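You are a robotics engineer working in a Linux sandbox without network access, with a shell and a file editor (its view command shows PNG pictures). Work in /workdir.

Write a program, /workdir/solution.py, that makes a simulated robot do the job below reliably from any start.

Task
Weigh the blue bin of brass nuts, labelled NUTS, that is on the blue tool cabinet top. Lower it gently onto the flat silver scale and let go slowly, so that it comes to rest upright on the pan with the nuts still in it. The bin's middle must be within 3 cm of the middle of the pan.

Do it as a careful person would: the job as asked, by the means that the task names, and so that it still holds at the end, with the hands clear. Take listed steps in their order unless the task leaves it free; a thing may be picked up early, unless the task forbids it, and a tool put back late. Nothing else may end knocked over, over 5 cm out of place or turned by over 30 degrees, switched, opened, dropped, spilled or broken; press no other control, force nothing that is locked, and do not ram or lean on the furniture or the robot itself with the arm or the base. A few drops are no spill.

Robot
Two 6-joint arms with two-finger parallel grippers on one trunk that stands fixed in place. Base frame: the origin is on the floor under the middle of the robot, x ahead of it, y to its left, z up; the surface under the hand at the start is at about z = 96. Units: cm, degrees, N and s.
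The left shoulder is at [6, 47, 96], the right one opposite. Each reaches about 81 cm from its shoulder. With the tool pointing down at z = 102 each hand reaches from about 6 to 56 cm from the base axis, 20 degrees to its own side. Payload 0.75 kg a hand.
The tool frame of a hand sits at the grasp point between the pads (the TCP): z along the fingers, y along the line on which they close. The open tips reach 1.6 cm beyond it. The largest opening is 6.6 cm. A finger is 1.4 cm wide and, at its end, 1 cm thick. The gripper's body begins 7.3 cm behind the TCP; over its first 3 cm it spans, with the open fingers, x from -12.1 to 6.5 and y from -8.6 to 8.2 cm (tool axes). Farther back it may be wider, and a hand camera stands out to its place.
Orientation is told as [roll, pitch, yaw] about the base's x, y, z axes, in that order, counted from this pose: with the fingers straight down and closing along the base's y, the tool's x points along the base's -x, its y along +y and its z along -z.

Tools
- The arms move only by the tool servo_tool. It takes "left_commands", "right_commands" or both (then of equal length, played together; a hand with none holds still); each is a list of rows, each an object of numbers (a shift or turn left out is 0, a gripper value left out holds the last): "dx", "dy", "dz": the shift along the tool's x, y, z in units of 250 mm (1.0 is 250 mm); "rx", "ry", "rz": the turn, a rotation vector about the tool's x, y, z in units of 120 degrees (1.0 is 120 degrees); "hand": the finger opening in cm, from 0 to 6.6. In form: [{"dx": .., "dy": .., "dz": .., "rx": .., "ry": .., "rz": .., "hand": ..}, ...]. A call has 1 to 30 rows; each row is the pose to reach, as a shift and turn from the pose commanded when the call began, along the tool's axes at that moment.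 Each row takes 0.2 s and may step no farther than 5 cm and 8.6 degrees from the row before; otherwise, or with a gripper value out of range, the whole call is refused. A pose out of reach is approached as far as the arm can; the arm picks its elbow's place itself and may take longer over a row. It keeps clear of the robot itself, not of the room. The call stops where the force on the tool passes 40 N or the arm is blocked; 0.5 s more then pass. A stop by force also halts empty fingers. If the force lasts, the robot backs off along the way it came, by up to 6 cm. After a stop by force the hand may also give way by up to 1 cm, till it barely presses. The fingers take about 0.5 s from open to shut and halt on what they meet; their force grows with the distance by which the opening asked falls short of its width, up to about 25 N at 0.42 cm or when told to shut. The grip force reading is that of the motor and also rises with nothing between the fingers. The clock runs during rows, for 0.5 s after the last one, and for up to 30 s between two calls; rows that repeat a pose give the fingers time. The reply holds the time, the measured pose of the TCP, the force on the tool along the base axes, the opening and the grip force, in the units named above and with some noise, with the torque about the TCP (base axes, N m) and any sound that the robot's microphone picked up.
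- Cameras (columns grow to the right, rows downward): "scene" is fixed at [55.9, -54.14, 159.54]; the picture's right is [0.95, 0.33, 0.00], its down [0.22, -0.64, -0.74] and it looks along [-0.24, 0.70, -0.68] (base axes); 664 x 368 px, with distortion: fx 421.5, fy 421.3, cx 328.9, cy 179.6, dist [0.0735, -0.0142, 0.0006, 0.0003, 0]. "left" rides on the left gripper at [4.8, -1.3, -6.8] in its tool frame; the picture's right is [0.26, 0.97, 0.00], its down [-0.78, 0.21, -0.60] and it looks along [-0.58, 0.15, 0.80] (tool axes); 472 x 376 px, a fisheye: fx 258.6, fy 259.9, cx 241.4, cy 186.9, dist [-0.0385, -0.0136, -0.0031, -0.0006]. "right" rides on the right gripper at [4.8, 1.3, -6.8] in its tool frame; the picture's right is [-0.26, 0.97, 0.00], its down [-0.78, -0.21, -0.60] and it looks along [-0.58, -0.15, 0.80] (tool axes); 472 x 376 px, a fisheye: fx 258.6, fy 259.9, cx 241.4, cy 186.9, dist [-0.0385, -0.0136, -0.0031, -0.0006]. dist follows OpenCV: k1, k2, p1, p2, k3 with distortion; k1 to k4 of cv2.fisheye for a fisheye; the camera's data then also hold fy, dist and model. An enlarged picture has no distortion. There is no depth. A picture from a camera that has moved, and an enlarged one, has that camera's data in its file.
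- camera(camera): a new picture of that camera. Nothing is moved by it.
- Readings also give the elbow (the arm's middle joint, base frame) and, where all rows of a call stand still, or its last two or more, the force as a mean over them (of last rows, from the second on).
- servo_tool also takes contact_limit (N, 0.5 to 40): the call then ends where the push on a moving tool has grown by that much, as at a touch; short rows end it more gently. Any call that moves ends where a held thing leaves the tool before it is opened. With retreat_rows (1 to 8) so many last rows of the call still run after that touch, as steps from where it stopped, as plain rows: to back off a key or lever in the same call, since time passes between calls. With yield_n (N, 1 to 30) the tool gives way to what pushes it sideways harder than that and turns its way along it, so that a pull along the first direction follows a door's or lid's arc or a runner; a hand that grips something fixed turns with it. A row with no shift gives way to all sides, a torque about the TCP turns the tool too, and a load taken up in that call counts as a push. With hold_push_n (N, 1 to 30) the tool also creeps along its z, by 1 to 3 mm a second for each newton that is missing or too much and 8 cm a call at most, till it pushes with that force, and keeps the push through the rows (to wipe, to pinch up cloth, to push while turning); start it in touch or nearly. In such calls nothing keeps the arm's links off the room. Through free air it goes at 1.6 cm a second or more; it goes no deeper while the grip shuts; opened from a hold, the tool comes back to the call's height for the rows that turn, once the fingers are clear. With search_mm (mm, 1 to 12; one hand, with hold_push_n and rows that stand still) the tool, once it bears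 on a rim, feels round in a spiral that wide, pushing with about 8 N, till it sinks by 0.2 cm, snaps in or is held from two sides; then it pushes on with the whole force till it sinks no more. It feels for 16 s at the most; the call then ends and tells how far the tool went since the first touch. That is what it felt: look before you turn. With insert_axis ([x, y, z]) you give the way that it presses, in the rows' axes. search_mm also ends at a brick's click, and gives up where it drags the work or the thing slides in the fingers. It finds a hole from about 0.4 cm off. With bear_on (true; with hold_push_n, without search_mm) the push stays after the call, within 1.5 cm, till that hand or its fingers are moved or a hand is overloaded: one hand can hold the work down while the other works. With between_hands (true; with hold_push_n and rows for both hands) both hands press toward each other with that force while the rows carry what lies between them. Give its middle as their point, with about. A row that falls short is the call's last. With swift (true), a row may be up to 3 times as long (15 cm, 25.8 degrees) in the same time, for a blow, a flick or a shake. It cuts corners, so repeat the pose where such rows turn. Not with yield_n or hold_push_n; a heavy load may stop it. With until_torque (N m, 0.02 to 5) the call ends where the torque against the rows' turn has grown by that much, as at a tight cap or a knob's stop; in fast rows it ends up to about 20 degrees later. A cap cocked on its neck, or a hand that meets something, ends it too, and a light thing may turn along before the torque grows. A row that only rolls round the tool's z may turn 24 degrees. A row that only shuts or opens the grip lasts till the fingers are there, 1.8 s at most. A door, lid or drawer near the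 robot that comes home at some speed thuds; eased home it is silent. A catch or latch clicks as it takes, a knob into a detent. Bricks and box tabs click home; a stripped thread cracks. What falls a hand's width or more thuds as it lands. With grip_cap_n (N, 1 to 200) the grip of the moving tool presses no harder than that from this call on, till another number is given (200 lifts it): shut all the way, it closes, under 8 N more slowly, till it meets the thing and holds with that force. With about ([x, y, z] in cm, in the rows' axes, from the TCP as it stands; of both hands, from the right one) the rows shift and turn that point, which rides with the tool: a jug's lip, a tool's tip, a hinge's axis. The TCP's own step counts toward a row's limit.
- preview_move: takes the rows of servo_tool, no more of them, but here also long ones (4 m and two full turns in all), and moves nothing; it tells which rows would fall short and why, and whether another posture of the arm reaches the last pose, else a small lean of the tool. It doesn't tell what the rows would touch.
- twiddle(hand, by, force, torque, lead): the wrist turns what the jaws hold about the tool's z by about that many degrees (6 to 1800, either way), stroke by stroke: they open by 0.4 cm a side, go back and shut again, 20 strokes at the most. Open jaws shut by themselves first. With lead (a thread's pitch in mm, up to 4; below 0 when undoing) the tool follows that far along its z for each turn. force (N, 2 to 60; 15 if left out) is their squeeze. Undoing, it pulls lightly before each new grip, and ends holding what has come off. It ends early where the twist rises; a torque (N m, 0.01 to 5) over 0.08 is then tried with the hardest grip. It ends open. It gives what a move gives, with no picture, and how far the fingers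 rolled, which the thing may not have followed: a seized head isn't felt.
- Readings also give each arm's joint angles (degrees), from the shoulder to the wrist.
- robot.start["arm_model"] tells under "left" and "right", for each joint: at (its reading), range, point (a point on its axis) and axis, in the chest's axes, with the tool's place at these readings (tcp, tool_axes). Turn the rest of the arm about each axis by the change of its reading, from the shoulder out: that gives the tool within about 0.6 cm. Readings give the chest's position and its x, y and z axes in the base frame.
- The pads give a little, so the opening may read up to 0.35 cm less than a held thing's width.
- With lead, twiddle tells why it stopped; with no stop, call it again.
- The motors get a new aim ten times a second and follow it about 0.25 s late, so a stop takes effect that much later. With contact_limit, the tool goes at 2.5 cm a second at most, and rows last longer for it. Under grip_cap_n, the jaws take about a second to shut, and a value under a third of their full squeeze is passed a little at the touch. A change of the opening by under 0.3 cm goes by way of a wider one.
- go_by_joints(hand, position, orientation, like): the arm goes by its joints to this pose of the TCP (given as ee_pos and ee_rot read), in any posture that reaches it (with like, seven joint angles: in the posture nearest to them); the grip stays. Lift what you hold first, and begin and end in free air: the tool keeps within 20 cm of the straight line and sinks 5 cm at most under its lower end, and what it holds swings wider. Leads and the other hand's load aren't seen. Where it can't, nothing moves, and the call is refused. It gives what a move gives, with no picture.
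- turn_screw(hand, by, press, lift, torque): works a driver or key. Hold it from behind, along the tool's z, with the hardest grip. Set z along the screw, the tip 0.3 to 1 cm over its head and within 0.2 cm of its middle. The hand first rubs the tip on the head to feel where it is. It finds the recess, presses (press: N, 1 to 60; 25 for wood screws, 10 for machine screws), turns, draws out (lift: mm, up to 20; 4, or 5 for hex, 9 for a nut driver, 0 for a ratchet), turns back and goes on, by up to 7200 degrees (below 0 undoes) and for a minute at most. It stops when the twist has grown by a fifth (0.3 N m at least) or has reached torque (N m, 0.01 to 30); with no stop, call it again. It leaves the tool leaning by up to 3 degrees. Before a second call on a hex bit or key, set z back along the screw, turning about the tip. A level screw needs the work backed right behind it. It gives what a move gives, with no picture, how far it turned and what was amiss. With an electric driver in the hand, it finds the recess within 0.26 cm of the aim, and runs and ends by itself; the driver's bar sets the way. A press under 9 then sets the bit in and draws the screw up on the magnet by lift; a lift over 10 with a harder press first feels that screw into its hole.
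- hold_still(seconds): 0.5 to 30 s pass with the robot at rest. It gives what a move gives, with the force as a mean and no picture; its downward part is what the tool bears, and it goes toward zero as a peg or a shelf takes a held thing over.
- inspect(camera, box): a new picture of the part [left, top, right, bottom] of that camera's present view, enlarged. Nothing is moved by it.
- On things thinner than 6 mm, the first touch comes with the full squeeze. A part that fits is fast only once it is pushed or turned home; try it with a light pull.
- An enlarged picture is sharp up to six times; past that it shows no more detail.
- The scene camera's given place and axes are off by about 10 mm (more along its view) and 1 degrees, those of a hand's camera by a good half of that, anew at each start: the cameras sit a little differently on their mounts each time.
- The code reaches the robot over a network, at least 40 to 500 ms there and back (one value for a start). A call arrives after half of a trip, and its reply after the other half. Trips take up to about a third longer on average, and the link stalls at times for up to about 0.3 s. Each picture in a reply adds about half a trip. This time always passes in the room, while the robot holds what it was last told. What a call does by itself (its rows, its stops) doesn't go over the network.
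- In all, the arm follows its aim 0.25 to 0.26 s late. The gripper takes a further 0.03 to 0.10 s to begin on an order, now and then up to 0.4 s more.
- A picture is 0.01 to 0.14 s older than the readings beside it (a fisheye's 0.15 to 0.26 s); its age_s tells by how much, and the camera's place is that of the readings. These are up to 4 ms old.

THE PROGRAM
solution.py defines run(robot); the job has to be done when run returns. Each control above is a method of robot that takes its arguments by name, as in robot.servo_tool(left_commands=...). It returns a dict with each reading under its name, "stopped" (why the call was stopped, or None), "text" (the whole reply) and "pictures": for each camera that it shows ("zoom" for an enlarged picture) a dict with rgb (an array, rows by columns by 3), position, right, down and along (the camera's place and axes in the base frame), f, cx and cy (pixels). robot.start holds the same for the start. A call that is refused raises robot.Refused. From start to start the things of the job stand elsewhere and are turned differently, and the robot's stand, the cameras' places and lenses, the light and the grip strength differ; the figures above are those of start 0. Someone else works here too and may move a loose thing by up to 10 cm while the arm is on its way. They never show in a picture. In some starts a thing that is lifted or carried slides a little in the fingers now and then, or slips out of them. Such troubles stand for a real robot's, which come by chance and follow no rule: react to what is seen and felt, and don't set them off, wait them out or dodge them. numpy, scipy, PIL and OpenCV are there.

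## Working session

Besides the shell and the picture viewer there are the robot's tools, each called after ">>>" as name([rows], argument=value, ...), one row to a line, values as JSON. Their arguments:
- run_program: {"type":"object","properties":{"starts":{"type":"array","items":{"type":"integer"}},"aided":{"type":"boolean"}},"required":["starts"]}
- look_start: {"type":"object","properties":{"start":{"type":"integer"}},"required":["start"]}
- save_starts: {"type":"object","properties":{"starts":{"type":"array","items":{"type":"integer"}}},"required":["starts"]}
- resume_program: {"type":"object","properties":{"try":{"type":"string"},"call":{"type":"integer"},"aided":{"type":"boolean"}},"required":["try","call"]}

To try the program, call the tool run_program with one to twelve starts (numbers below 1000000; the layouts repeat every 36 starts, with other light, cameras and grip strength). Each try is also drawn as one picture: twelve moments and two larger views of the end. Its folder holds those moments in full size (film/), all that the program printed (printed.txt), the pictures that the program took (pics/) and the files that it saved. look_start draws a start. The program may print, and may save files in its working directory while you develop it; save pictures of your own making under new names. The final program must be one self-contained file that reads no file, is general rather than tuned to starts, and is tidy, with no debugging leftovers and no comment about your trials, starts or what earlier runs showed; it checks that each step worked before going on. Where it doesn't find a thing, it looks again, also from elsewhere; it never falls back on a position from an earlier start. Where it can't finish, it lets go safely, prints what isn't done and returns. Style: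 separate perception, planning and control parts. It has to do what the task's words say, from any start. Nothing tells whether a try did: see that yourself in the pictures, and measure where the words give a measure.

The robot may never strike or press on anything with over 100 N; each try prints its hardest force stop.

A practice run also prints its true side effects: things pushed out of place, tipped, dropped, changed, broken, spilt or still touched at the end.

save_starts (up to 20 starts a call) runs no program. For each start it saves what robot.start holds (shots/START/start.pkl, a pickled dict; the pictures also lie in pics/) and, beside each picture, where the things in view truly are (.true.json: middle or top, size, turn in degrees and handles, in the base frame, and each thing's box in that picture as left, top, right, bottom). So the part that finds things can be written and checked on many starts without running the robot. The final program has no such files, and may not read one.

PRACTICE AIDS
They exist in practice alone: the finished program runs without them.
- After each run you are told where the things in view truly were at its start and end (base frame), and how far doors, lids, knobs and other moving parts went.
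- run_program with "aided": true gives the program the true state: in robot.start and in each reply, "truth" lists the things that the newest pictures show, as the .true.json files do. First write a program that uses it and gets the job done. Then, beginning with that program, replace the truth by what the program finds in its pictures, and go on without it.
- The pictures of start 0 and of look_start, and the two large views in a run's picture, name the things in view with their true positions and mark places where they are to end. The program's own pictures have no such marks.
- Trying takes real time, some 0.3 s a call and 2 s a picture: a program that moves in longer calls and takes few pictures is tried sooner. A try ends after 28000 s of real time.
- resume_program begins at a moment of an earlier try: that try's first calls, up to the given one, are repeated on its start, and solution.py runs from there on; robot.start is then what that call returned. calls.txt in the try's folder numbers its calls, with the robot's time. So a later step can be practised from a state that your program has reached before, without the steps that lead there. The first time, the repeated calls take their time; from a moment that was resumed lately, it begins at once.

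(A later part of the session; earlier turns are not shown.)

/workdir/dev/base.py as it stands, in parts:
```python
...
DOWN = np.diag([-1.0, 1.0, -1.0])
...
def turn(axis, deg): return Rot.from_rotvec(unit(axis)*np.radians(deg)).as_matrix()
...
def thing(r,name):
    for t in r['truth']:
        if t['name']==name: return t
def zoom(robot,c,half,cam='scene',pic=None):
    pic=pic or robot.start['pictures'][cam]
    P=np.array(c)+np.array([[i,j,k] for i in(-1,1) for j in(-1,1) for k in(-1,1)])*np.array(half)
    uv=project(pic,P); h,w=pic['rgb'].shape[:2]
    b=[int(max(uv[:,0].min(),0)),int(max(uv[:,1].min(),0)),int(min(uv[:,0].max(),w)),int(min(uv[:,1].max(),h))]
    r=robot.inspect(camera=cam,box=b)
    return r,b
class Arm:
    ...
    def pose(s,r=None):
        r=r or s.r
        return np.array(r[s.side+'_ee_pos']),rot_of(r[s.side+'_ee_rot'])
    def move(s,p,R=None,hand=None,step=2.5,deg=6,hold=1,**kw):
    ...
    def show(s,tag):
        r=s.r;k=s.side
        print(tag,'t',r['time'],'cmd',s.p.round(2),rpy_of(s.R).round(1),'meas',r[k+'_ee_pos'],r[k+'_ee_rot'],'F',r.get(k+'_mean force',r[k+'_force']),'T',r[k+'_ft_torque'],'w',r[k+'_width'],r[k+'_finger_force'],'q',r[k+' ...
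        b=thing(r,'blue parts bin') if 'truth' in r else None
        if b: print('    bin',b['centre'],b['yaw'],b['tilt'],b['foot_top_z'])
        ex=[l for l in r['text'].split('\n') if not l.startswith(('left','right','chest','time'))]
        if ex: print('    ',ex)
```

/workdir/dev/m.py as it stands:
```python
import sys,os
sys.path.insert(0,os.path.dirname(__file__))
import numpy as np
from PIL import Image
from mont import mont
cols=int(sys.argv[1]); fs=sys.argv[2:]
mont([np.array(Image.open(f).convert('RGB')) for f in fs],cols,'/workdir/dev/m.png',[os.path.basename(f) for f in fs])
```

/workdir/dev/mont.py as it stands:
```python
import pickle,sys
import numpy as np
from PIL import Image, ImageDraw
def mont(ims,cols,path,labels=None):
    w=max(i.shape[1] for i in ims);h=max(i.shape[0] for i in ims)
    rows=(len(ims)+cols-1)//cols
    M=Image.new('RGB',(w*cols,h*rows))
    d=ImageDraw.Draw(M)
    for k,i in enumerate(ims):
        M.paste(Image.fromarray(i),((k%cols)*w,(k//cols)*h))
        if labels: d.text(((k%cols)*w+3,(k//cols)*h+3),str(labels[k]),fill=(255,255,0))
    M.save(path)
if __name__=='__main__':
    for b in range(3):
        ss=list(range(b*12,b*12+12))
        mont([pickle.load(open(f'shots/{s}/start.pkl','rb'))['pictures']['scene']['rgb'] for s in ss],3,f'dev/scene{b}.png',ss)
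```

>>> run_program(starts=[27], aided=true)

```text
start 27: the program ran to its end; ended at 62 s after 31 calls; force stops 0; side effects: none; picture: runs/005_start27/film.png
truly, at the start (base frame, cm): blue parts bin middle [44.5, 31.8, 100.4], turned -90.0 degrees; kitchen scale pan top [41.8, 11.6, 97.8], turned -90.0 degrees; brass thumb nut middle [36.9, 29.5, 97.2], turned -80.0 degrees; brass thumb nut middle [40.5, 32.7, 97.2], turned -85.0 degrees; brass thumb nut middle [44.6, 34.5, 97.2], turned -96.0 degrees; kitchen scale middle [40.0, 11.6, 96.9], turned -90.0 degrees; kitchen scale tare button middle [31.4, 6.1, 97.9], slid to -0.0 (shut 0.0, open 0.2); top blue tool cabinet drawer middle [38.1, 18.0, 84.1], slid to 0.0 (shut 0.0, open 37.5); marker pen middle [60.0, 44.1, 96.9], turned -78.0 degrees; paint brush middle [39.0, 61.0, 90.8], turned -10.0 degrees; scrap tin middle [62.0, 14.6, 99.0], turned -90.0 degrees; rubber stamp middle [50.0, -1.4, 99.9], turned -80.0 degrees
truly, at the end (base frame, cm): blue parts bin middle [41.9, 11.5, 102.3], turned -89.0 degrees; kitchen scale pan top [41.8, 11.6, 97.8], turned -90.0 degrees; brass thumb nut middle [41.9, 14.2, 99.1], turned -96.0 degrees; brass thumb nut middle [37.9, 12.4, 99.1], turned -84.0 degrees; kitchen scale middle [40.0, 11.6, 96.9], turned -90.0 degrees; brass thumb nut middle [34.3, 9.2, 99.1], turned -79.0 degrees; seal offcut middle [60.4, 14.6, 96.7], turned -90.0 degrees; scrap tin middle [62.0, 14.6, 99.0], turned -90.0 degrees; rubber stamp middle [50.0, -1.4, 99.9], turned -80.0 degrees; seal offcut middle [62.0, 14.6, 96.7], turned -84.0 degrees; seal offcut middle [63.6, 14.6, 96.7], turned -78.0 degrees; top blue tool cabinet drawer middle [38.1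, 18.0, 84.1], slid to 0.0 (shut 0.0, open 37.5); ink pad middle [62.0, -0.4, 96.8], turned -90.0 degrees; marker pen middle [60.0, 44.1, 96.9], turned -78.0 degrees
truly, parts that move: kitchen scale tare button slides from 0 (shut) to 2 (open) mm: -0 at the start, -0 to 2 on the way, 1 at the end; top blue tool cabinet drawer slides from 0 (shut) to 375 (open) mm: 0 at the start, 0 to 0 on the way, 0 at the end; second blue tool cabinet drawer slides from 0 (shut) to 375 (open) mm: 0 at the start, 0 to 0 on the way, 0 at the end
  bin [41.9, 11.6, 102.9] -89.0 4 [97.8, 108.0]
     ['heard: click']
lower t 41.5 cmd [ 40.6  18.7 104.8] [0. 0. 0.] meas [40.84, 18.67, 104.63] [0.0, 0.4, 0.0] F [13.32, -8.51, 12.13] T [-0.49, 0.59, -0.08] w 0.29 22.8 q [39.0, 18.3, 0.0, 67.9, 0.3, 94.1, 39.0]
    bin [41.9, 11.6, 102.6] -89.0 3 [97.8, 107.5]
lower t 43.2 cmd [ 40.6  18.7 104.3] [0. 0. 0.] meas [40.81, 18.67, 104.34] [-0.4, 0.2, 0.1] F [12.31, -7.42, 13.32] T [-0.63, 0.63, -0.02] w 0.35 22.8 q [39.0, 17.9, 0.0, 69.0, 0.4, 93.0, 39.0]
    bin [41.9, 11.6, 102.5] -89.0 2 [97.8, 107.2]
lower t 45.0 cmd [ 40.6  18.7 103.8] [0. 0. 0.] meas [40.77, 18.7, 103.98] [-0.5, 0.1, 0.1] F [12.75, -6.45, 12.99] T [-0.7, 0.62, -0.08] w 0.46 22.8 q [38.9, 17.7, 0.0, 70.0, 0.4, 92.1, 39.0]
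    bin [41.9, 11.5, 102.3] -89.0 1 [97.8, 106.8]
open t 47.6 cmd [ 40.6  18.7 103.8] [0. 0. 0.] meas [40.78, 18.62, 104.1] [-0.8, 0.1, 0.2] F [4.7, -3.84, 3.96] T [-0.03, 0.16, 0.03] w 0.45 6.6 q [38.9, 17.7, 0.0, 69.9, 0.8, 92.1, 39.0]
    bin [41.9, 11.5, 102.4] -89.0 1 [97.8, 107.0]
open t 49.8 cmd [ 40.6  18.7 103.8] [0. 0. 0.] meas [40.78, 18.62, 104.11] [-0.8, 0.1, 0.2] F [-4.34, 3.44, -3.56] T [-0.23, -0.25, -0.01] w 0.71 0.0 q [38.9, 17.7, 0.0, 69.8, 0.8, 92.1, 39.0]
    bin [41.9, 11.5, 102.3] -89.0 0 [97.8, 106.8]
open t 52.0 cmd [ 40.6  18.7 103.8] [0. 0. 0.] meas [40.78, 18.62, 104.12] [-0.8, 0.1, 0.2] F [-4.22, 3.67, -3.34] T [-0.23, -0.25, -0.01] w 1.21 0.0 q [38.9, 17.7, 0.0, 69.8, 0.8, 92.1, 39.0]
    bin [41.9, 11.5, 102.3] -89.0 0 [97.8, 106.8]
open t 53.7 cmd [ 40.6  18.7 103.8] [0. 0. 0.] meas [40.78, 18.62, 104.13] [-0.8, 0.1, 0.2] F [-4.53, 3.75, -3.61] T [-0.25, -0.28, 0.01] w 1.96 0.1 q [38.9, 17.7, 0.0, 69.8, 0.8, 92.2, 39.0]
    bin [41.9, 11.5, 102.3] -89.0 0 [97.8, 106.8]
open t 55.7 cmd [ 40.6  18.7 103.8] [0. 0. 0.] meas [40.78, 18.62, 104.15] [-0.8, 0.1, 0.2] F [-4.52, 3.54, -3.41] T [-0.23, -0.29, -0.01] w 2.99 0.1 q [38.9, 17.7, 0.0, 69.7, 0.8, 92.2, 39.0]
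    bin [41.9, 11.5, 102.3] -89.0 0 [97.8, 106.8]
open t 57.6 cmd [ 40.6  18.7 103.8] [0. 0. 0.] meas [40.82, 18.61, 104.16] [-0.8, 0.1, 0.2] F [-4.53, 3.78, -3.51] T [-0.22, -0.29, -0.01] w 4.01 0.0 q [38.9, 17.7, 0.0, 69.7, 0.8, 92.2, 39.0]
    bin [41.9, 11.5, 102.3] -89.0 0 [97.8, 106.8]
up t 61.1 cmd [ 40.6  18.7 114.8] [0. 0. 0.] meas [40.53, 18.74, 114.93] [0.0, -0.2, 0.1] F [-16.43, 14.49, -15.28] T [-0.31, -0.25, -0.07] w 4.01 0.1 q [39.3, 25.4, 0.0, 36.0, -0.1, 118.5, 39.4]
    bin [41.9, 11.5, 102.3] -89.0 0 [97.8, 106.8]
```

```bash
cd /workdir; head -24 runs/005_start27/printed.txt; python3 dev/m.py 3 runs/005_start27/pics/0[0-9][1-9]*.png runs/005_start27/pics/0[1-9]0*.png 2>/dev/null || python3 dev/m.py 3 $(ls runs/005_start27/pics/*.png | grep -v 000_); ls runs/005_start27/pics/*.png | wc -l
```

```text
above t 2.3 cmd [ 43.3  38.9 112.8] [0. 0. 0.] meas [43.26, 38.9, 113.04] [0.0, 0.0, 0.1] F [-13.9, 1.9, -9.5] T [0.05, -0.28, 0.07] w 4.99 0.0 q [12.3, 6.2, 0.0, 68.6, 0.0, 105.3, 12.3]
    bin [44.5, 31.8, 100.4] -90.0 0 [96.0, 104.8]
down t 6.0 cmd [ 43.3  38.9 102.8] [0. 0. 0.] meas [43.56, 38.82, 102.18] [0.2, 1.2, 0.1] F [13.64, -3.17, 4.14] T [0.2, 0.31, 0.0] w 4.99 0.1 q [12.2, 5.9, 0.0, 90.0, 0.1, 85.4, 12.3]
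    bin [44.5, 31.8, 100.4] -90.0 0 [96.0, 104.8]
shut t 8.6 cmd [ 43.3  38.9 102.8] [0. 0. 0.] meas [43.4, 38.61, 102.39] [-0.9, 0.9, 0.0] F [8.3, -2.19, 3.64] T [-0.87, 0.36, -0.06] w 0.36 22.4 q [12.1, 5.4, 0.0, 90.3, 1.1, 85.1, 11.9]
    bin [44.5, 31.5, 100.6] -90.0 2 [96.0, 105.2]
lift t 10.7 cmd [ 43.3  38.9 103.8] [0. 0. 0.] meas [43.34, 38.74, 102.98] [-0.4, 1.1, -0.1] F [-1.66, 0.3, -7.74] T [-0.25, -0.61, -0.06] w 0.27 22.9 q [12.1, 5.3, 0.0, 89.2, 0.7, 86.5, 11.9]
    bin [44.4, 31.8, 100.9] -90.0 4 [96.0, 105.8]
lift t 12.4 cmd [ 43.3  38.9 104.8] [0. 0. 0.] meas [43.28, 38.85, 103.75] [-0.1, 1.5, -0.1] F [-4.86, 1.14, -10.31] T [0.0, -0.35, -0.01] w 0.27 23.1 q [12.1, 5.3, 0.0, 87.8, 0.4, 88.4, 11.9]
    bin [44.3, 31.9, 101.6] -89.0 5 [96.5, 106.6]
lift t 14.1 cmd [ 43.3  38.9 105.8] [0. 0. 0.] meas [43.34, 38.87, 104.82] [-0.1, 1.4, 0.0] F [-5.53, 0.6, -10.27] T [0.02, -0.37, 0.03] w 0.27 23.4 q [12.1, 5.3, 0.0, 85.8, 0.4, 90.3, 12.0]
    bin [44.4, 31.9, 102.6] -89.0 5 [97.6, 107.7]
lift t 16.2 cmd [ 43.3  38.9 107.8] [0. 0. 0.] meas [43.32, 38.89, 106.97] [-0.1, 1.3, -0.1] F [-6.14, 1.15, -10.75] T [0.04, -0.35, -0.01] w 0.27 22.9 q [12.1, 5.2, 0.0, 81.7, 0.4, 94.3, 12.0]
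    bin [44.4, 31.9, 104.8] -89.0 5 [99.8, 109.8]
hold t 27.6 cmd [ 43.3  38.9 107.8] [0. 0. 0.] meas [43.37, 38.87, 107.2] [-0.1, 1.0, 0.0] F [-2.37, 0.54, -6.97] T [0.12, -0.2, -0.04] w 0.27 22.1 q [12.1, 5.2, 0.0, 81.4, 0.3, 94.5, 12.0]
    bin [44.5, 31.9, 105.0] -89.0 5 [100.0, 110.0]
carry t 33.1 cmd [ 40.6  18.7 107.8] [0. 0. 0.] meas [40.55, 18.83, 107.53] [0.2, 0.2, 0.1] F [-13.49, 11.87, -11.42] T [0.02, -0.07, -0.02] w 0.27 22.9 q [39.2, 18.4, 0.0, 62.2, 0.0, 99.8, 39.2]
    bin [41.8, 11.8, 105.4] -89.0 5 [100.1, 110.6]
lower t 35.9 cmd [ 40.6  18.7 106.8] [0. 0. 0.] meas [40.67, 18.72, 106.65] [0.3, 0.3, 0.1] F [4.47, -2.59, 3.86] T [0.36, 0.32, -0.04] w 0.27 22.7 q [39.2, 18.4, 0.0, 63.8, 0.0, 98.1, 39.2]
    bin [41.9, 11.7, 104.5] -89.0 5 [99.2, 109.8]
lower t 38.0 cmd [ 40.6  18.7 105.8] [0. 0. 0.] meas [40.66, 18.71, 105.38] [0.5, 0.5, 0.1] F [6.82, -4.98, 4.17] T [0.28, 0.39, -0.01] w 0.27 23.8 q [39.2, 18.4, 0.0, 66.3, 0.0, 96.1, 39.2]
    bin [41.9, 11.7, 103.2] -89.0 5 [98.0, 108.4]
lower t 39.8 cmd [ 40.6  18.7 105.3] [0. 0. 0.] meas [40.73, 18.63, 105.01] [0.2, 0.5, 0.0] F [10.02, -7.52, 8.82] T [-0.01, 0.63, -0.07] w 0.27 22.3 q [39.2, 18.4, 0.0, 67.0, 0.2, 95.1, 39.1]
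    bin [41.9, 11.6, 102.9] -89.0 4 [97.8, 108.0]
12
```

View /workdir/dev/m.png

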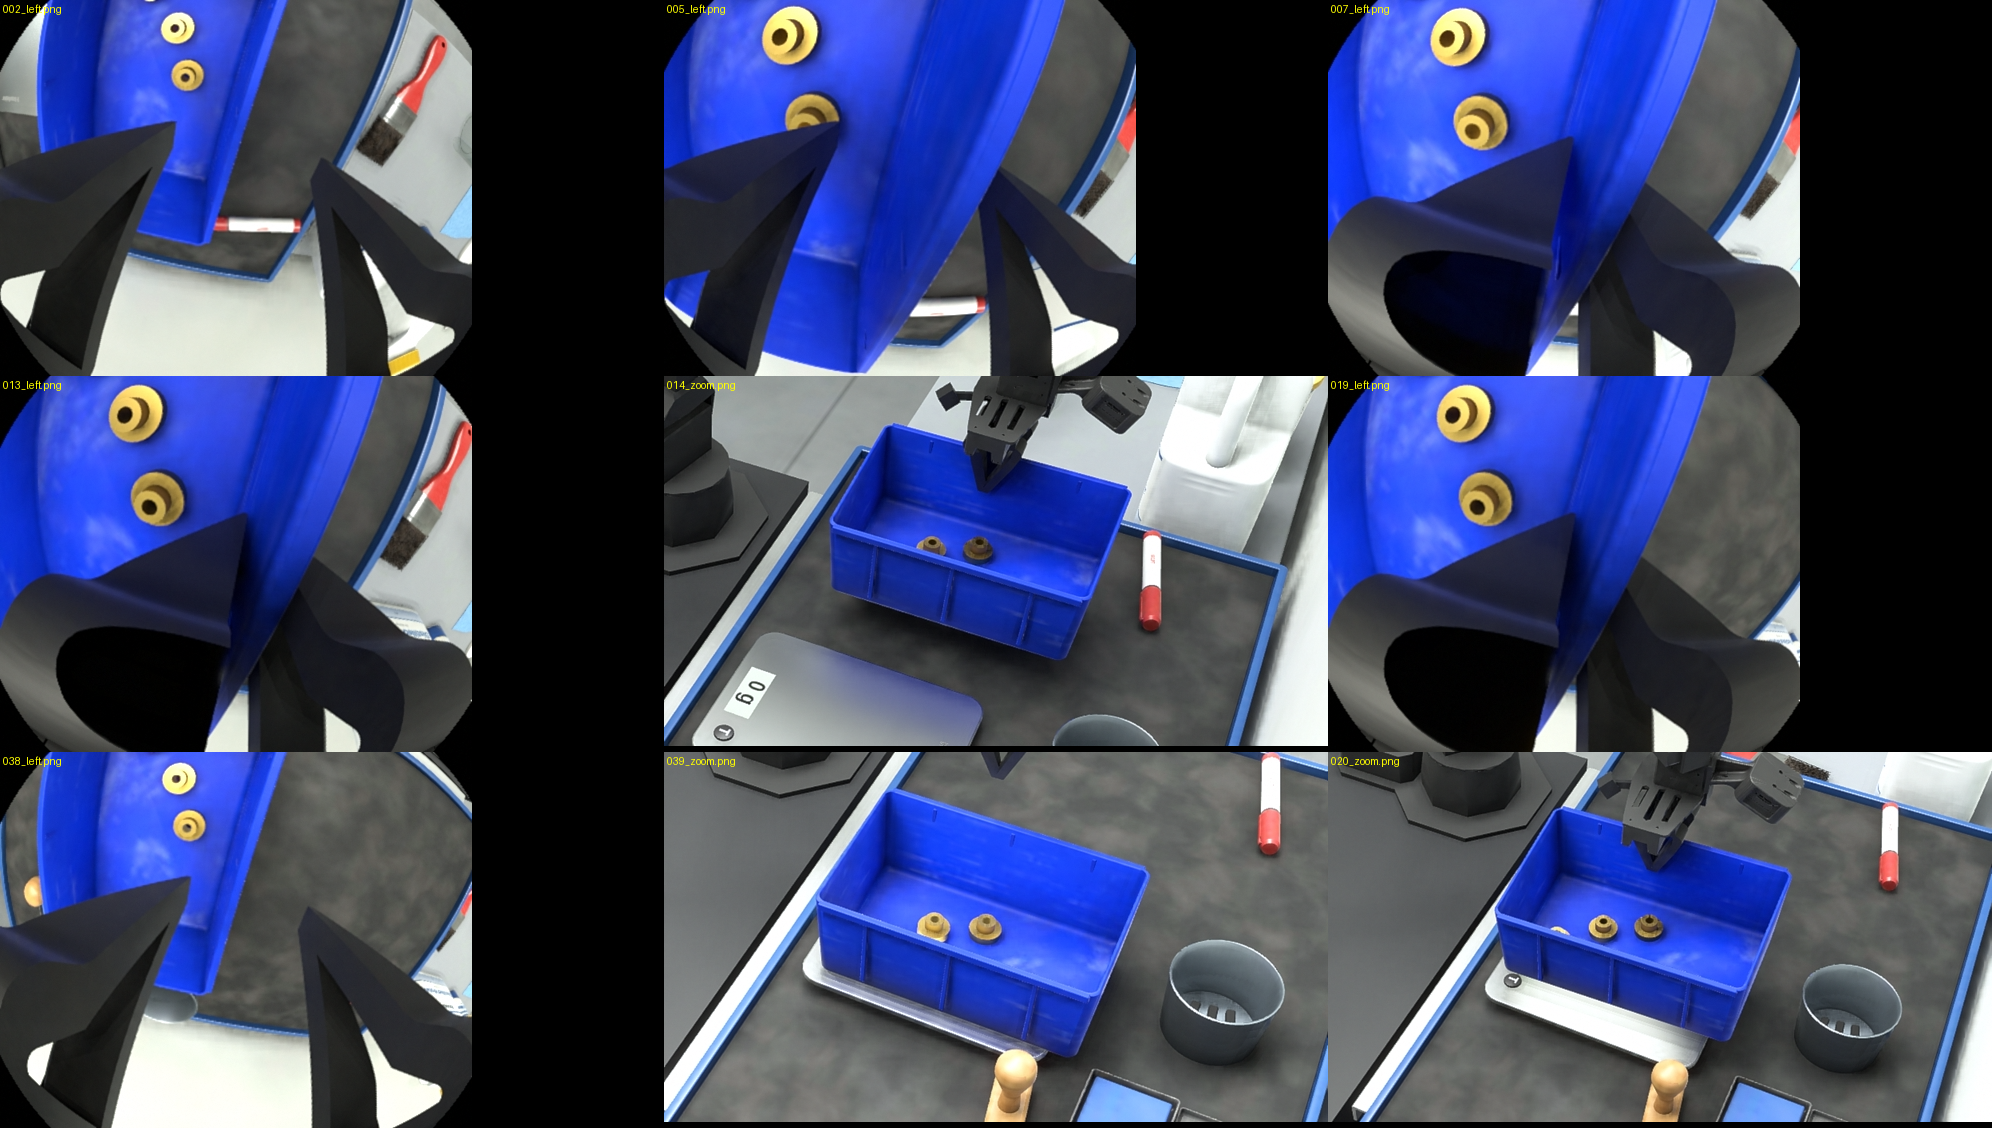

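```bash
cd /workdir; cat > dev/reach.py <<'E'
import json,pickle,sys
import numpy as np
sys.path.insert(0,'dev')
from base import *
def lay(s):
    T={}
    for c in ['scene','left','right']:
        for t in json.load(open(f'shots/{s}/pics/000_{c}.true.json'))['things']: T[t['name']]=t
    return np.array(T['blue parts bin']['centre']),np.array(T['kitchen scale pan']['top'])
def wrist(c,yaw,z0,wall,phi,lean,off=0):
    Rz=turn([0,0,1],yaw)
    if wall=='L': g=np.array([-1.2-off,7.1,0]);n=np.array([0,1,0]);w=np.array([-1,0,0])
    if wall=='R': g=np.array([-1.2-off,-7.1,0]);n=np.array([0,-1,0]);w=np.array([-1,0,0])
    if wall=='N': g=np.array([-11.6,0,0]);n=np.array([-1,0,0]);w=np.array([0,1,0])
    up=np.array([0,0,1])*np.cos(np.radians(lean))+n*np.sin(np.radians(lean))
    b=up*np.cos(np.radians(phi))+w*np.sin(np.radians(phi))
    return np.array([c[0],c[1],z0+6.8])+Rz@(g+20*b)
if __name__=='__main__':
  for s in range(36):
    b,p=lay(s)
    out=[]
    for arm,sh in (('l',np.array([6,47,96])),('r',np.array([6,-47,96]))):
        for wall in 'LRN':
            best=None
            for phi in sorted(range(-75,76,1),key=abs):
                if wall!='N' and phi<0: continue
                d=max(np.linalg.norm(wrist(b,0,97,wall,phi,0)-sh),np.linalg.norm(wrist(b,0,99.5,wall,phi,4)-sh),np.linalg.norm(wrist(p+[.4,1.5,0],-14,99.3,wall,phi,4)-sh),np.linalg.norm(wrist(p+[.4,1.5,0],-14,97.8,wall,phi,0)-sh))
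                if d<59.5: best=phi;break
            if best is not None: out.append(f'{arm}{wall}:{best}')
    print(s,b[:2],p[:2],out)
E
python3 dev/reach.py
```

```text
0 [39.  18.5] [ 41.8 -14.4] ['lL:43', 'lN:34', 'rN:-49']
1 [39.5 29.8] [41.8 -5.6] ['lL:18', 'lR:63', 'lN:9']
2 [40.2 14.4] [ 41.8 -17.4] ['lL:55', 'lN:43', 'rR:60', 'rN:-39']
3 [43.8 32. ] [41.8 13.3] ['lL:0', 'lR:3', 'lN:0']
4 [48.8 15.7] [51.8 -7.2] ['lL:41', 'lN:36', 'rN:-56']
5 [42.4 13.7] [ 41.8 -13.8] ['lL:41', 'lN:33', 'rR:60', 'rN:-40']
6 [39.4 15.9] [ 41.8 -16.7] ['lL:52', 'lN:41', 'rR:70', 'rN:-42']
7 [44.6 13.2] [ 41.8 -21.4] ['lN:56', 'rR:62', 'rN:-41']
8 [45.9 -4.6] [ 46.8 -27.9] ['rL:54', 'rR:1', 'rN:0']
9 [43.6  4.9] [ 41.8 -31.1] ['rR:23', 'rN:-19']
10 [44.8 -1. ] [ 46.8 -21.1] ['lN:69', 'rL:69', 'rR:8', 'rN:-5']
11 [48.6 25.9] [ 46.8 -11.7] ['lL:43', 'lN:36']
12 [39.5 17.5] [ 41.8 -13.4] ['lL:40', 'lN:32', 'rN:-46']
13 [50.1 19.8] [ 51.8 -10.1] ['lL:48', 'lN:45', 'rN:-75']
14 [42.7 38.8] [41.8  3. ] ['lL:0', 'lR:32', 'lN:0']
15 [46. 34.] [46.8 -2. ] ['lL:19', 'lR:56', 'lN:7']
16 [53.5 21.6] [51.8 -7.4] ['lL:41', 'lN:36']
17 [42.  27.3] [41.8 -6.4] ['lL:20', 'lR:67', 'lN:11']
18 [48.7  6.2] [ 46.8 -24.2] ['rR:39', 'rN:-30']
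19 [40.2 25.2] [43.7 -3. ] ['lL:15', 'lR:55', 'lN:4', 'rN:-75']
20 [46.1 19.8] [ 46.8 -12.9] ['lL:47', 'lN:40', 'rN:-64']
21 [49.2 20. ] [46.8 -5.1] ['lL:26', 'lR:69', 'lN:17', 'rN:-73']
22 [47.9 16.8] [46.8 -1.7] ['lL:18', 'lR:55', 'lN:6', 'rN:-57']
23 [49.  22.2] [51.8  2.9] ['lL:20', 'lR:48', 'lN:4']
24 [48.9 14.4] [51.8 -6.8] ['lL:40', 'lN:35', 'rN:-52']
25 [48.  19.5] [46.8 -0.7] ['lL:16', 'lR:51', 'lN:3', 'rN:-67']
26 [ 55.7 -46.6] [ 46.8 -63.9] ['rL:0', 'rR:0', 'rN:0']
27 [44.5 31.8] [41.8 11.6] ['lL:0', 'lR:7', 'lN:0']
28 [48.3  6.8] [ 46.8 -23.7] ['rR:40', 'rN:-31']
29 [52.8 27.1] [51.8  3.7] ['lL:19', 'lR:46', 'lN:1']
30 [48. 21.] [46.8 -3.6] ['lL:22', 'lR:62', 'lN:12', 'rN:-74']
31 [50.2 10.1] [51.8 -7.8] ['lL:42', 'lN:38', 'rR:59', 'rN:-42']
32 [44.5  0.7] [ 41.8 -19. ] ['lL:62', 'lN:48', 'rR:12', 'rN:-9']
33 [40.7 11.6] [ 41.8 -17.6] ['lL:55', 'lN:44', 'rR:45', 'rN:-32']
34 [44.9 12.5] [46.8 -5.9] ['lL:28', 'lR:73', 'lN:19', 'rR:58', 'rN:-40']
35 [47.  22.9] [46.8  5.6] ['lL:4', 'lR:32', 'lN:0']
```

```bash
cd /workdir; python3 - <<'E'
import pickle
for s in range(36):
    st=pickle.load(open(f'shots/{s}/start.pkl','rb'))
    if abs(st['left_ee_rot'][2])>2 or abs(st['right_ee_rot'][2])>2 or s in (1,4,26): print(s,st['left_ee_pos'],st['left_ee_rot'],st['left_joint angles'],st['right_ee_rot'],st['right_joint angles'])
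E
cat dev/base.py > solution.py; cat >> solution.py <<'E'
def frame(yaw,phi,sg):
    Rz=turn([0,0,1],yaw)
    return Rz@turn([1,0,0],-sg*phi)@turn([0,0,1],-sg*90)@DOWN
def run(robot):
    s=robot.start
    b=np.array(thing(s,'blue parts bin')['centre']); p=np.array(thing(s,'kitchen scale pan')['top'])
    a=Arm(robot,'left')
    a.move([32,30,114],frame(0,20,1),hand=5); a.show('via')
    for phi,depth in ((0,2),(0,4),(30,3),(45,1.5),(45,2.5),(58,1.5)):
        b=np.array(thing(robot.camera(camera='scene'),'blue parts bin')['centre'])
        print('=====',phi,depth)
        R=frame(0,phi,1)
        g=np.array([b[0]-11.6,b[1],104.8-depth])
        h=g+[0,3,depth+4]
        a.move(h,R,hand=5); a.show('above')
        robot.camera(camera='left')
        a.move(g,step=1,hold=3)
        a.move(a.p+g-a.pose()[0],hold=3); a.show('down')
        g=a.p
        a.move(g,hand=0,hold=5); a.show('shut')
        a.move(g+[0,0,5],step=.5,hold=3); a.show('lift')
        a.r=robot.hold_still(seconds=8); a.show('hold')
        robot.camera(camera='left'); zoom(robot,b+[-4,0,5],(16,10,9))
        a.move(g,step=.5,hold=3); a.show('lower')
        a.move(g,hand=5,hold=3)
        a.move(h,step=1)
E
```

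```text
1 [29.08, 20.26, 117.81] [0.4, 0.4, -0.1] [49.2, 4.3, 0.0, 61.5, 0.1, 114.8, 49.1] [0.1, 0.4, 0.0] [0.0, -19.2, 0.0, 90.8, 0.1, 108.9, 0.0]
4 [24.15, 66.88, 114.0] [-1.2, 1.1, 0.0] [-47.6, -14.2, 0.0, 89.9, 0.0, 106.0, -47.7] [-0.6, 0.3, 0.1] [60.9, 30.4, 0.0, 27.8, 0.0, 122.5, 60.8]
26 [28.59, 55.23, 115.77] [-0.1, 0.4, 0.1] [-20.0, -19.3, 0.0, 90.9, -0.1, 108.9, -19.9] [-0.1, 0.3, 0.0] [21.1, -17.5, 0.0, 91.0, 0.0, 106.8, 21.1]
```

>>> run_program(starts=[27], aided=true)

```text
start 27: the program ran to its end; ended at 184 s after 79 calls; force stops 0; side effects: none; picture: runs/006_start27/film.png
truly, at the start (base frame, cm): blue parts bin middle [44.5, 31.8, 100.4], turned -90.0 degrees; kitchen scale pan top [41.8, 11.6, 97.8], turned -90.0 degrees; brass thumb nut middle [36.9, 29.5, 97.2], turned -80.0 degrees; brass thumb nut middle [40.5, 32.7, 97.2], turned -85.0 degrees; brass thumb nut middle [44.6, 34.5, 97.2], turned -96.0 degrees; kitchen scale middle [40.0, 11.6, 96.9], turned -90.0 degrees; kitchen scale tare button middle [31.4, 6.1, 97.9], slid to -0.0 (shut 0.0, open 0.2); top blue tool cabinet drawer middle [38.1, 18.0, 84.1], slid to 0.0 (shut 0.0, open 37.5); marker pen middle [60.0, 44.1, 96.9], turned -78.0 degrees; paint brush middle [39.0, 61.0, 90.8], turned -10.0 degrees; scrap tin middle [62.0, 14.6, 99.0], turned -90.0 degrees; rubber stamp middle [50.0, -1.4, 99.9], turned -80.0 degrees
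truly, at the end (base frame, cm): blue parts bin middle [43.9, 31.1, 100.4], turned -92.0 degrees; kitchen scale pan top [41.8, 11.6, 97.8], turned -90.0 degrees; brass thumb nut middle [39.9, 32.1, 97.2], turned -87.0 degrees; brass thumb nut middle [44.2, 33.8, 97.2], turned -99.0 degrees; kitchen scale middle [40.0, 11.6, 96.9], turned -90.0 degrees; top blue tool cabinet drawer middle [38.1, 18.0, 84.1], slid to 0.0 (shut 0.0, open 37.5); kitchen scale tare button middle [31.4, 6.1, 97.9], slid to -0.0 (shut 0.0, open 0.2); marker pen middle [60.0, 44.1, 96.9], turned -78.0 degrees; paint brush middle [39.0, 61.0, 90.8], turned -10.0 degrees; scrap tin middle [62.0, 14.6, 99.0], turned -90.0 degrees; rubber stamp middle [50.0, -1.4, 99.9], turned -80.0 degrees; second blue tool cabinet drawer middle [38.1, 18.0, 69.4], slid to 0.0 (shut 0.0, open 37.5); lid middle [62.0, 65.0, 116.0], turned -90.0 degrees; distilled water jug middle [62.0, 65.0, 103.4], turned -90.0 degrees
truly, parts that move: kitchen scale tare button slides from 0 (shut) to 2 (open) mm: -0 at the start, -0 to -0 on the way, -0 at the end; top blue tool cabinet drawer slides from 0 (shut) to 375 (open) mm: 0 at the start, 0 to 0 on the way, 0 at the end; second blue tool cabinet drawer slides from 0 (shut) to 375 (open) mm: 0 at the start, 0 to 0 on the way, 0 at the end
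2, -92.1] F [-0.95, 1.82, 4.83] T [0.15, -0.35, -0.09] w 0.32 23.1 q [3.2, -14.1, 0.0, 123.9, 47.6, 73.5, -103.8]
    bin [44.1, 31.1, 100.4] -93.0 0 [96.0, 104.8]
lift t 136.3 cmd [ 32.73  31.27 106.98] [ -0. -45. -90.] meas [32.78, 31.33, 105.93] [-3.0, -45.0, -87.6] F [3.29, -0.81, -11.32] T [-0.16, 0.01, 0.28] w 0.27 23.3 q [3.2, -15.0, 0.0, 117.5, 45.9, 80.3, -95.0]
    bin [43.8, 31.8, 102.7] -89.0 6 [97.0, 108.4]
hold t 145.0 cmd [ 32.73  31.27 106.98] [ -0. -45. -90.] meas [32.81, 31.32, 106.16] [-2.5, -45.0, -88.1] F [4.39, -0.47, -8.64] T [-0.13, 0.08, 0.11] w 0.27 23.1 q [3.3, -15.2, 0.0, 117.2, 45.8, 80.3, -95.0]
    bin [43.8, 31.8, 103.0] -89.0 6 [97.3, 108.7]
lower t 149.0 cmd [ 32.73  31.27 101.98] [ -0. -45. -90.] meas [32.83, 31.3, 102.55] [2.6, -45.3, -92.7] F [0.47, 0.51, 6.98] T [0.04, -0.36, -0.09] w 0.31 23.7 q [3.3, -14.3, 0.0, 123.7, 47.6, 73.6, -103.8]
    bin [44.1, 31.2, 100.5] -92.0 1 [96.0, 105.1]
===== 58 1.5
above t 155.7 cmd [ 32.5  34.2 108.8] [ -0. -58. -90.] meas [32.52, 34.28, 109.1] [1.2, -57.8, -91.1] F [1.6, -2.0, 3.6] T [0.27, -0.14, 0.28] w 4.99 0.1 q [-9.0, -15.8, 0.0, 118.8, 56.7, 90.2, -106.4]
    bin [44.1, 31.2, 100.4] -92.0 0 [96.0, 104.8]
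down t 160.5 cmd [ 32.62  30.99 102.98] [ -0. -58. -90.] meas [32.53, 31.21, 103.42] [1.7, -58.1, -91.7] F [-0.88, 2.96, 6.62] T [0.16, 0.07, -0.24] w 4.99 0.0 q [-2.5, -12.6, 0.0, 127.5, 59.8, 78.8, -113.5]
    bin [44.1, 31.2, 100.4] -92.0 0 [96.0, 104.8]
shut t 162.8 cmd [ 32.62  30.99 102.98] [ -0. -58. -90.] meas [32.56, 31.11, 103.41] [2.7, -58.1, -93.0] F [-4.3, 1.35, 5.2] T [0.41, -0.27, -0.13] w 0.35 22.5 q [-2.3, -12.5, 0.0, 127.4, 59.9, 78.8, -114.2]
    bin [43.8, 31.1, 100.4] -93.0 0 [96.0, 104.8]
lift t 166.2 cmd [ 32.62  30.99 107.98] [ -0. -58. -90.] meas [32.7, 31.1, 106.96] [-4.5, -57.8, -85.8] F [2.73, -0.43, -11.75] T [-0.1, 0.01, 0.32] w 0.29 22.6 q [-2.2, -14.2, 0.0, 121.6, 58.3, 83.6, -103.7]
    bin [43.5, 31.7, 102.5] -90.0 7 [96.6, 108.4]
hold t 174.9 cmd [ 32.62  30.99 107.98] [ -0. -58. -90.] meas [32.72, 31.1, 107.19] [-3.7, -57.8, -86.6] F [4.35, -0.3, -9.07] T [-0.09, 0.09, 0.16] w 0.3 23.1 q [-2.1, -14.4, 0.0, 121.3, 58.3, 83.6, -103.7]
    bin [43.6, 31.7, 102.8] -90.0 7 [96.9, 108.6]
lower t 178.9 cmd [ 32.62  30.99 102.98] [ -0. -58. -90.] meas [32.68, 31.02, 103.54] [3.3, -58.0, -93.4] F [0.62, 2.33, 6.29] T [-0.06, -0.35, -0.16] w 0.31 23.1 q [-2.1, -12.7, 0.0, 127.2, 59.9, 78.5, -114.0]
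    bin [43.9, 31.1, 100.5] -92.0 0 [96.0, 104.9]
```

```bash
cd /workdir; grep -A1 -E "^(=====|hold|shut)" runs/006_start27/printed.txt | grep -v -E "^(--|above)" | cut -c1-200 | sed -E 's/ q \[.*//'; python3 dev/m.py 3 $(ls runs/006_start27/pics/*.png | grep -v -E "000_|scene" | sed -n '1,3p;7,9p;13,15p;16,18p')
```

```text
===== 0 2
shut t 12.9 cmd [ 32.91  31.72 102.39] [  0.   0. -90.] meas [33.02, 31.83, 102.82] [0.7, -0.3, -90.1] F [1.19, -1.62, 7.31] T [0.61, -0.43, 0.05] w 0.34 23.2
    bin [44.6, 31.8, 100.4] -90.0 0 [96.0, 104.8]
hold t 24.9 cmd [ 32.91  31.72 107.39] [  0.   0. -90.] meas [32.81, 31.81, 107.01] [-0.5, 0.0, -90.1] F [-5.03, 2.51, -8.02] T [-0.05, 0.05, 0.02] w 0.27 22.7
    bin [44.2, 31.9, 103.9] -89.0 3 [98.8, 109.0]
===== 0 4
shut t 43.0 cmd [ 33.06  31.79 100.32] [  0.   0. -90.] meas [33.27, 31.88, 100.72] [0.9, -0.3, -90.0] F [0.24, -0.52, 5.0] T [0.16, -0.96, 0.03] w 0.41 22.6
    bin [44.8, 31.9, 100.4] -89.0 0 [96.0, 104.8]
hold t 55.1 cmd [ 33.06  31.79 105.32] [  0.   0. -90.] meas [32.97, 31.82, 104.66] [-1.0, 0.3, -90.1] F [0.32, 0.38, -7.71] T [-0.03, 0.09, 0.0] w 0.28 22.2
    bin [44.4, 31.8, 103.6] -89.0 4 [98.3, 108.8]
===== 30 3
shut t 73.9 cmd [ 33.17  31.66 101.41] [ -0. -30. -90.] meas [33.32, 31.65, 101.8] [1.6, -30.4, -91.4] F [2.13, 0.06, 6.38] T [0.02, -0.7, 0.04] w 0.39 22.9
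    bin [44.6, 31.1, 100.4] -93.0 0 [96.0, 104.8]
hold t 85.9 cmd [ 33.17  31.66 106.41] [ -0. -30. -90.] meas [33.24, 31.7, 105.61] [-1.8, -29.9, -88.8] F [2.32, -0.92, -8.79] T [-0.15, 0.11, 0.1] w 0.27 22.7
    bin [44.4, 31.9, 103.1] -89.0 5 [97.6, 108.7]
===== 45 1.5
shut t 103.8 cmd [ 33.06  31.27 102.96] [ -0. -45. -90.] meas [33.02, 31.3, 103.23] [1.7, -45.0, -91.8] F [-0.74, 1.97, 5.39] T [0.33, -0.36, -0.07] w 0.36 22.6
    bin [44.3, 31.2, 100.4] -93.0 0 [96.0, 104.8]
hold t 115.8 cmd [ 33.06  31.27 107.96] [ -0. -45. -90.] meas [33.27, 31.34, 107.1] [-2.8, -44.8, -87.7] F [4.6, -0.52, -8.62] T [-0.11, 0.11, 0.17] w 0.3 23.0
    bin [44.3, 31.9, 103.0] -89.0 6 [97.3, 108.7]
===== 45 2.5
shut t 133.0 cmd [ 32.73  31.27 101.98] [ -0. -45. -90.] meas [32.8, 31.33, 102.32] [1.9, -45.2, -92.1] F [-0.95, 1.82, 4.83] T [0.15, -0.35, -0.09] w 0.32 23.1
    bin [44.1, 31.1, 100.4] -93.0 0 [96.0, 104.8]
hold t 145.0 cmd [ 32.73  31.27 106.98] [ -0. -45. -90.] meas [32.81, 31.32, 106.16] [-2.5, -45.0, -88.1] F [4.39, -0.47, -8.64] T [-0.13, 0.08, 0.11] w 0.27 23.1
    bin [43.8, 31.8, 103.0] -89.0 6 [97.3, 108.7]
===== 58 1.5
shut t 162.8 cmd [ 32.62  30.99 102.98] [ -0. -58. -90.] meas [32.56, 31.11, 103.41] [2.7, -58.1, -93.0] F [-4.3, 1.35, 5.2] T [0.41, -0.27, -0.13] w 0.35 22.5
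    bin [43.8, 31.1, 100.4] -93.0 0 [96.0, 104.8]
hold t 174.9 cmd [ 32.62  30.99 107.98] [ -0. -58. -90.] meas [32.72, 31.1, 107.19] [-3.7, -57.8, -86.6] F [4.35, -0.3, -9.07] T [-0.09, 0.09, 0.16] w 0.3 23.1
    bin [43.6, 31.7, 102.8] -90.0 7 [96.9, 108.6]
```

View /workdir/dev/m.png

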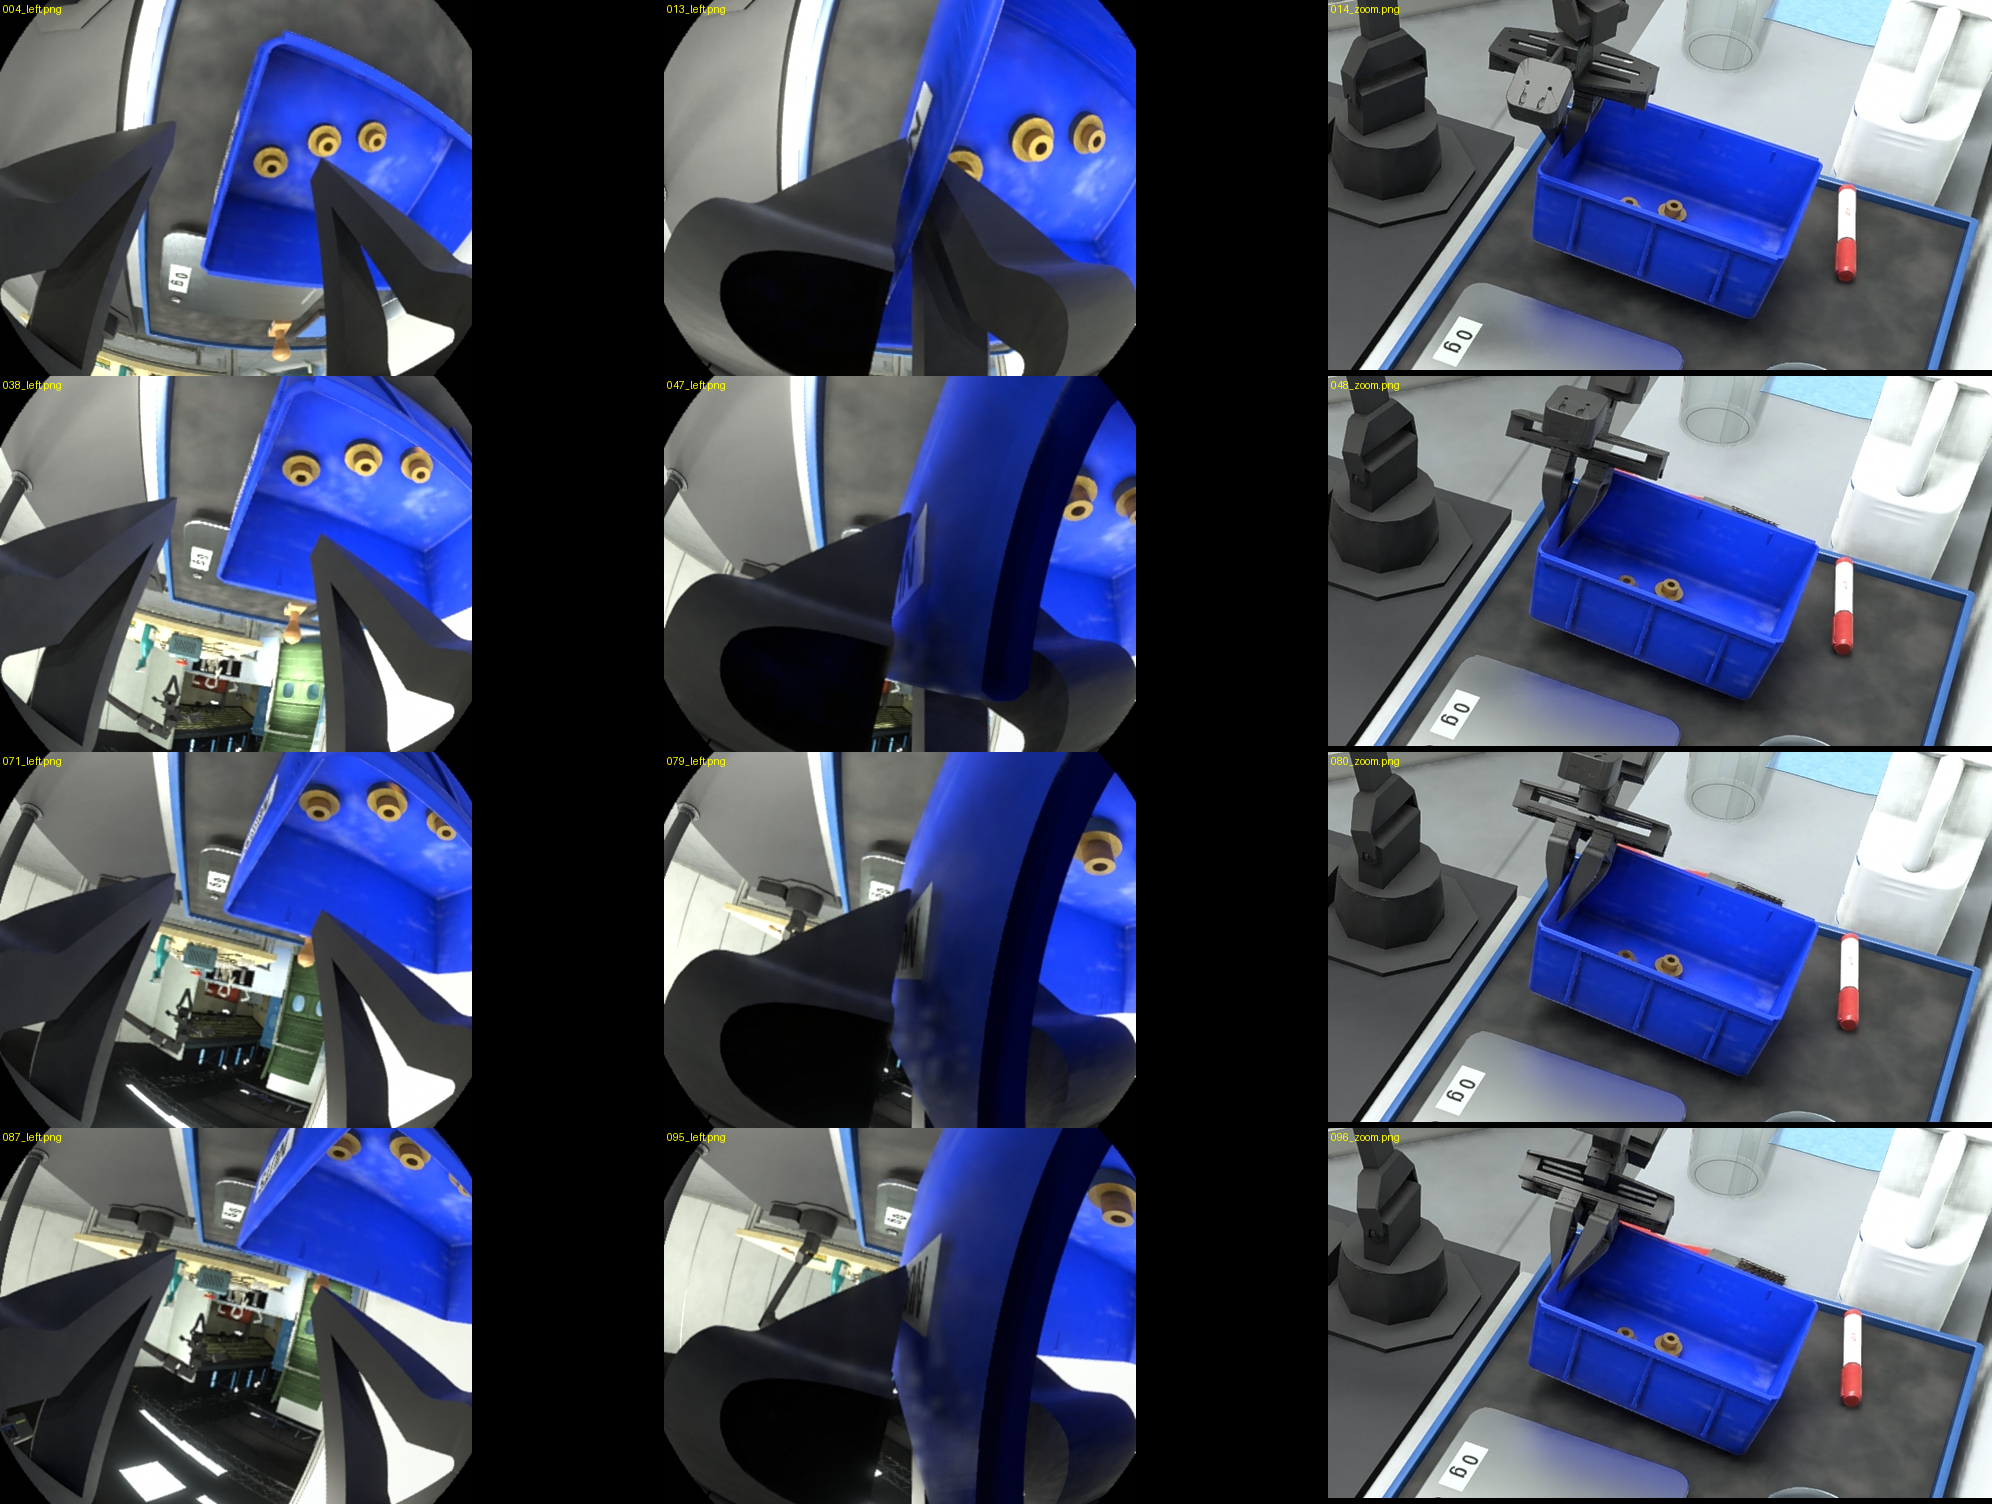

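```bash
cd /workdir; cat dev/base.py > solution.py; cat >> solution.py <<'E'
def frame(yaw,phi,sg,lean=0):
    return turn([0,0,1],yaw)@turn([0,1,0],-lean)@turn([1,0,0],-sg*phi)@turn([0,0,1],-sg*90)@DOWN
def brief(a,tag):
    r=a.r;k=a.side;b=thing(r,'blue parts bin');p=thing(r,'kitchen scale pan')
    print(tag,r['time'],r[k+'_ee_pos'],r[k+'_ee_rot'],'w',r[k+'_width'],r[k+'_finger_force'],'| bin',b and (b['centre'],b['yaw'],b['tilt'],b['foot_top_z'][0]),'pan',p and p['top'],[l for l in r['text'].split('\n') if not l.startswith(('left','right','chest','time'))])
def run(robot):
    s=robot.start
    b=np.array(thing(s,'blue parts bin')['centre']); p=np.array(thing(s,'kitchen scale pan')['top'])
    def gp(c,yaw,z): return np.array([c[0],c[1],z])+turn([0,0,1],yaw)@[-11.6,0,0]
    best=None
    for side,sg in(('left',1),('right',-1)):
        for phi in range(10,62,2):
            d=max(np.linalg.norm(gp(c,y,z)-20*frame(y,phi,sg)[:,2]-[6,47*sg,96]) for c,y,z in((b,0,107),(p+[.4,1.5,0],-14,106.5)))
            if d<59:
                if best is None or phi<best[0]: best=(phi,side,sg)
                break
    phi,side,sg=best; print(best)
    a=Arm(robot,side); o=Arm(robot,'left' if sg<0 else 'right')
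    o.move([28,-sg*50,118])
    for i in range(3):
        t=thing(robot.camera(camera='scene'),'blue parts bin'); b=np.array(t['centre']); y=t['yaw']+90
        g=gp(b,y,102.5); R=frame(y,phi,sg)
        a.move(g+[0,sg*5,9],R,hand=5); brief(a,'above')
        if np.linalg.norm(thing(a.r,'blue parts bin')['centre']-b)<.5: break
    a.move(g+[0,0,4],step=1); brief(a,'near')
    a.move(g,step=1,hold=2); brief(a,'down')
    a.move(g,hand=0,hold=5); brief(a,'shut')
    a.move(g+[0,0,4.5],frame(y,phi,sg,6),step=.5,hold=2); brief(a,'lift')
    p=np.array(thing(robot.camera(camera='scene'),'kitchen scale pan')['top'])
    q=gp(p+[.4,1.5,0],-14,107); g=a.p.copy()
    a.move([q[0],g[1],107],step=1); brief(a,'x')
    for f in (.25,.5,.75,1):
        a.move([q[0],g[1]+f*(q[1]-g[1]),107],frame(y+f*(-14-y),phi,sg,6),step=1); brief(a,'carry')
    a.r=robot.hold_still(seconds=5); brief(a,'hold')
    for z in (105.5,104.5,104):
        a.move([q[0],q[1],z],frame(-14,phi,sg,6 if z>105 else 2),step=.2); brief(a,'lower')
    for w in (.35,.7,1.2,2,4): a.move(a.p,hand=w)
    brief(a,'open')
    a.move(a.p+[0,sg*5,9],step=1); brief(a,'up')
E
```

```text
(no output)
```

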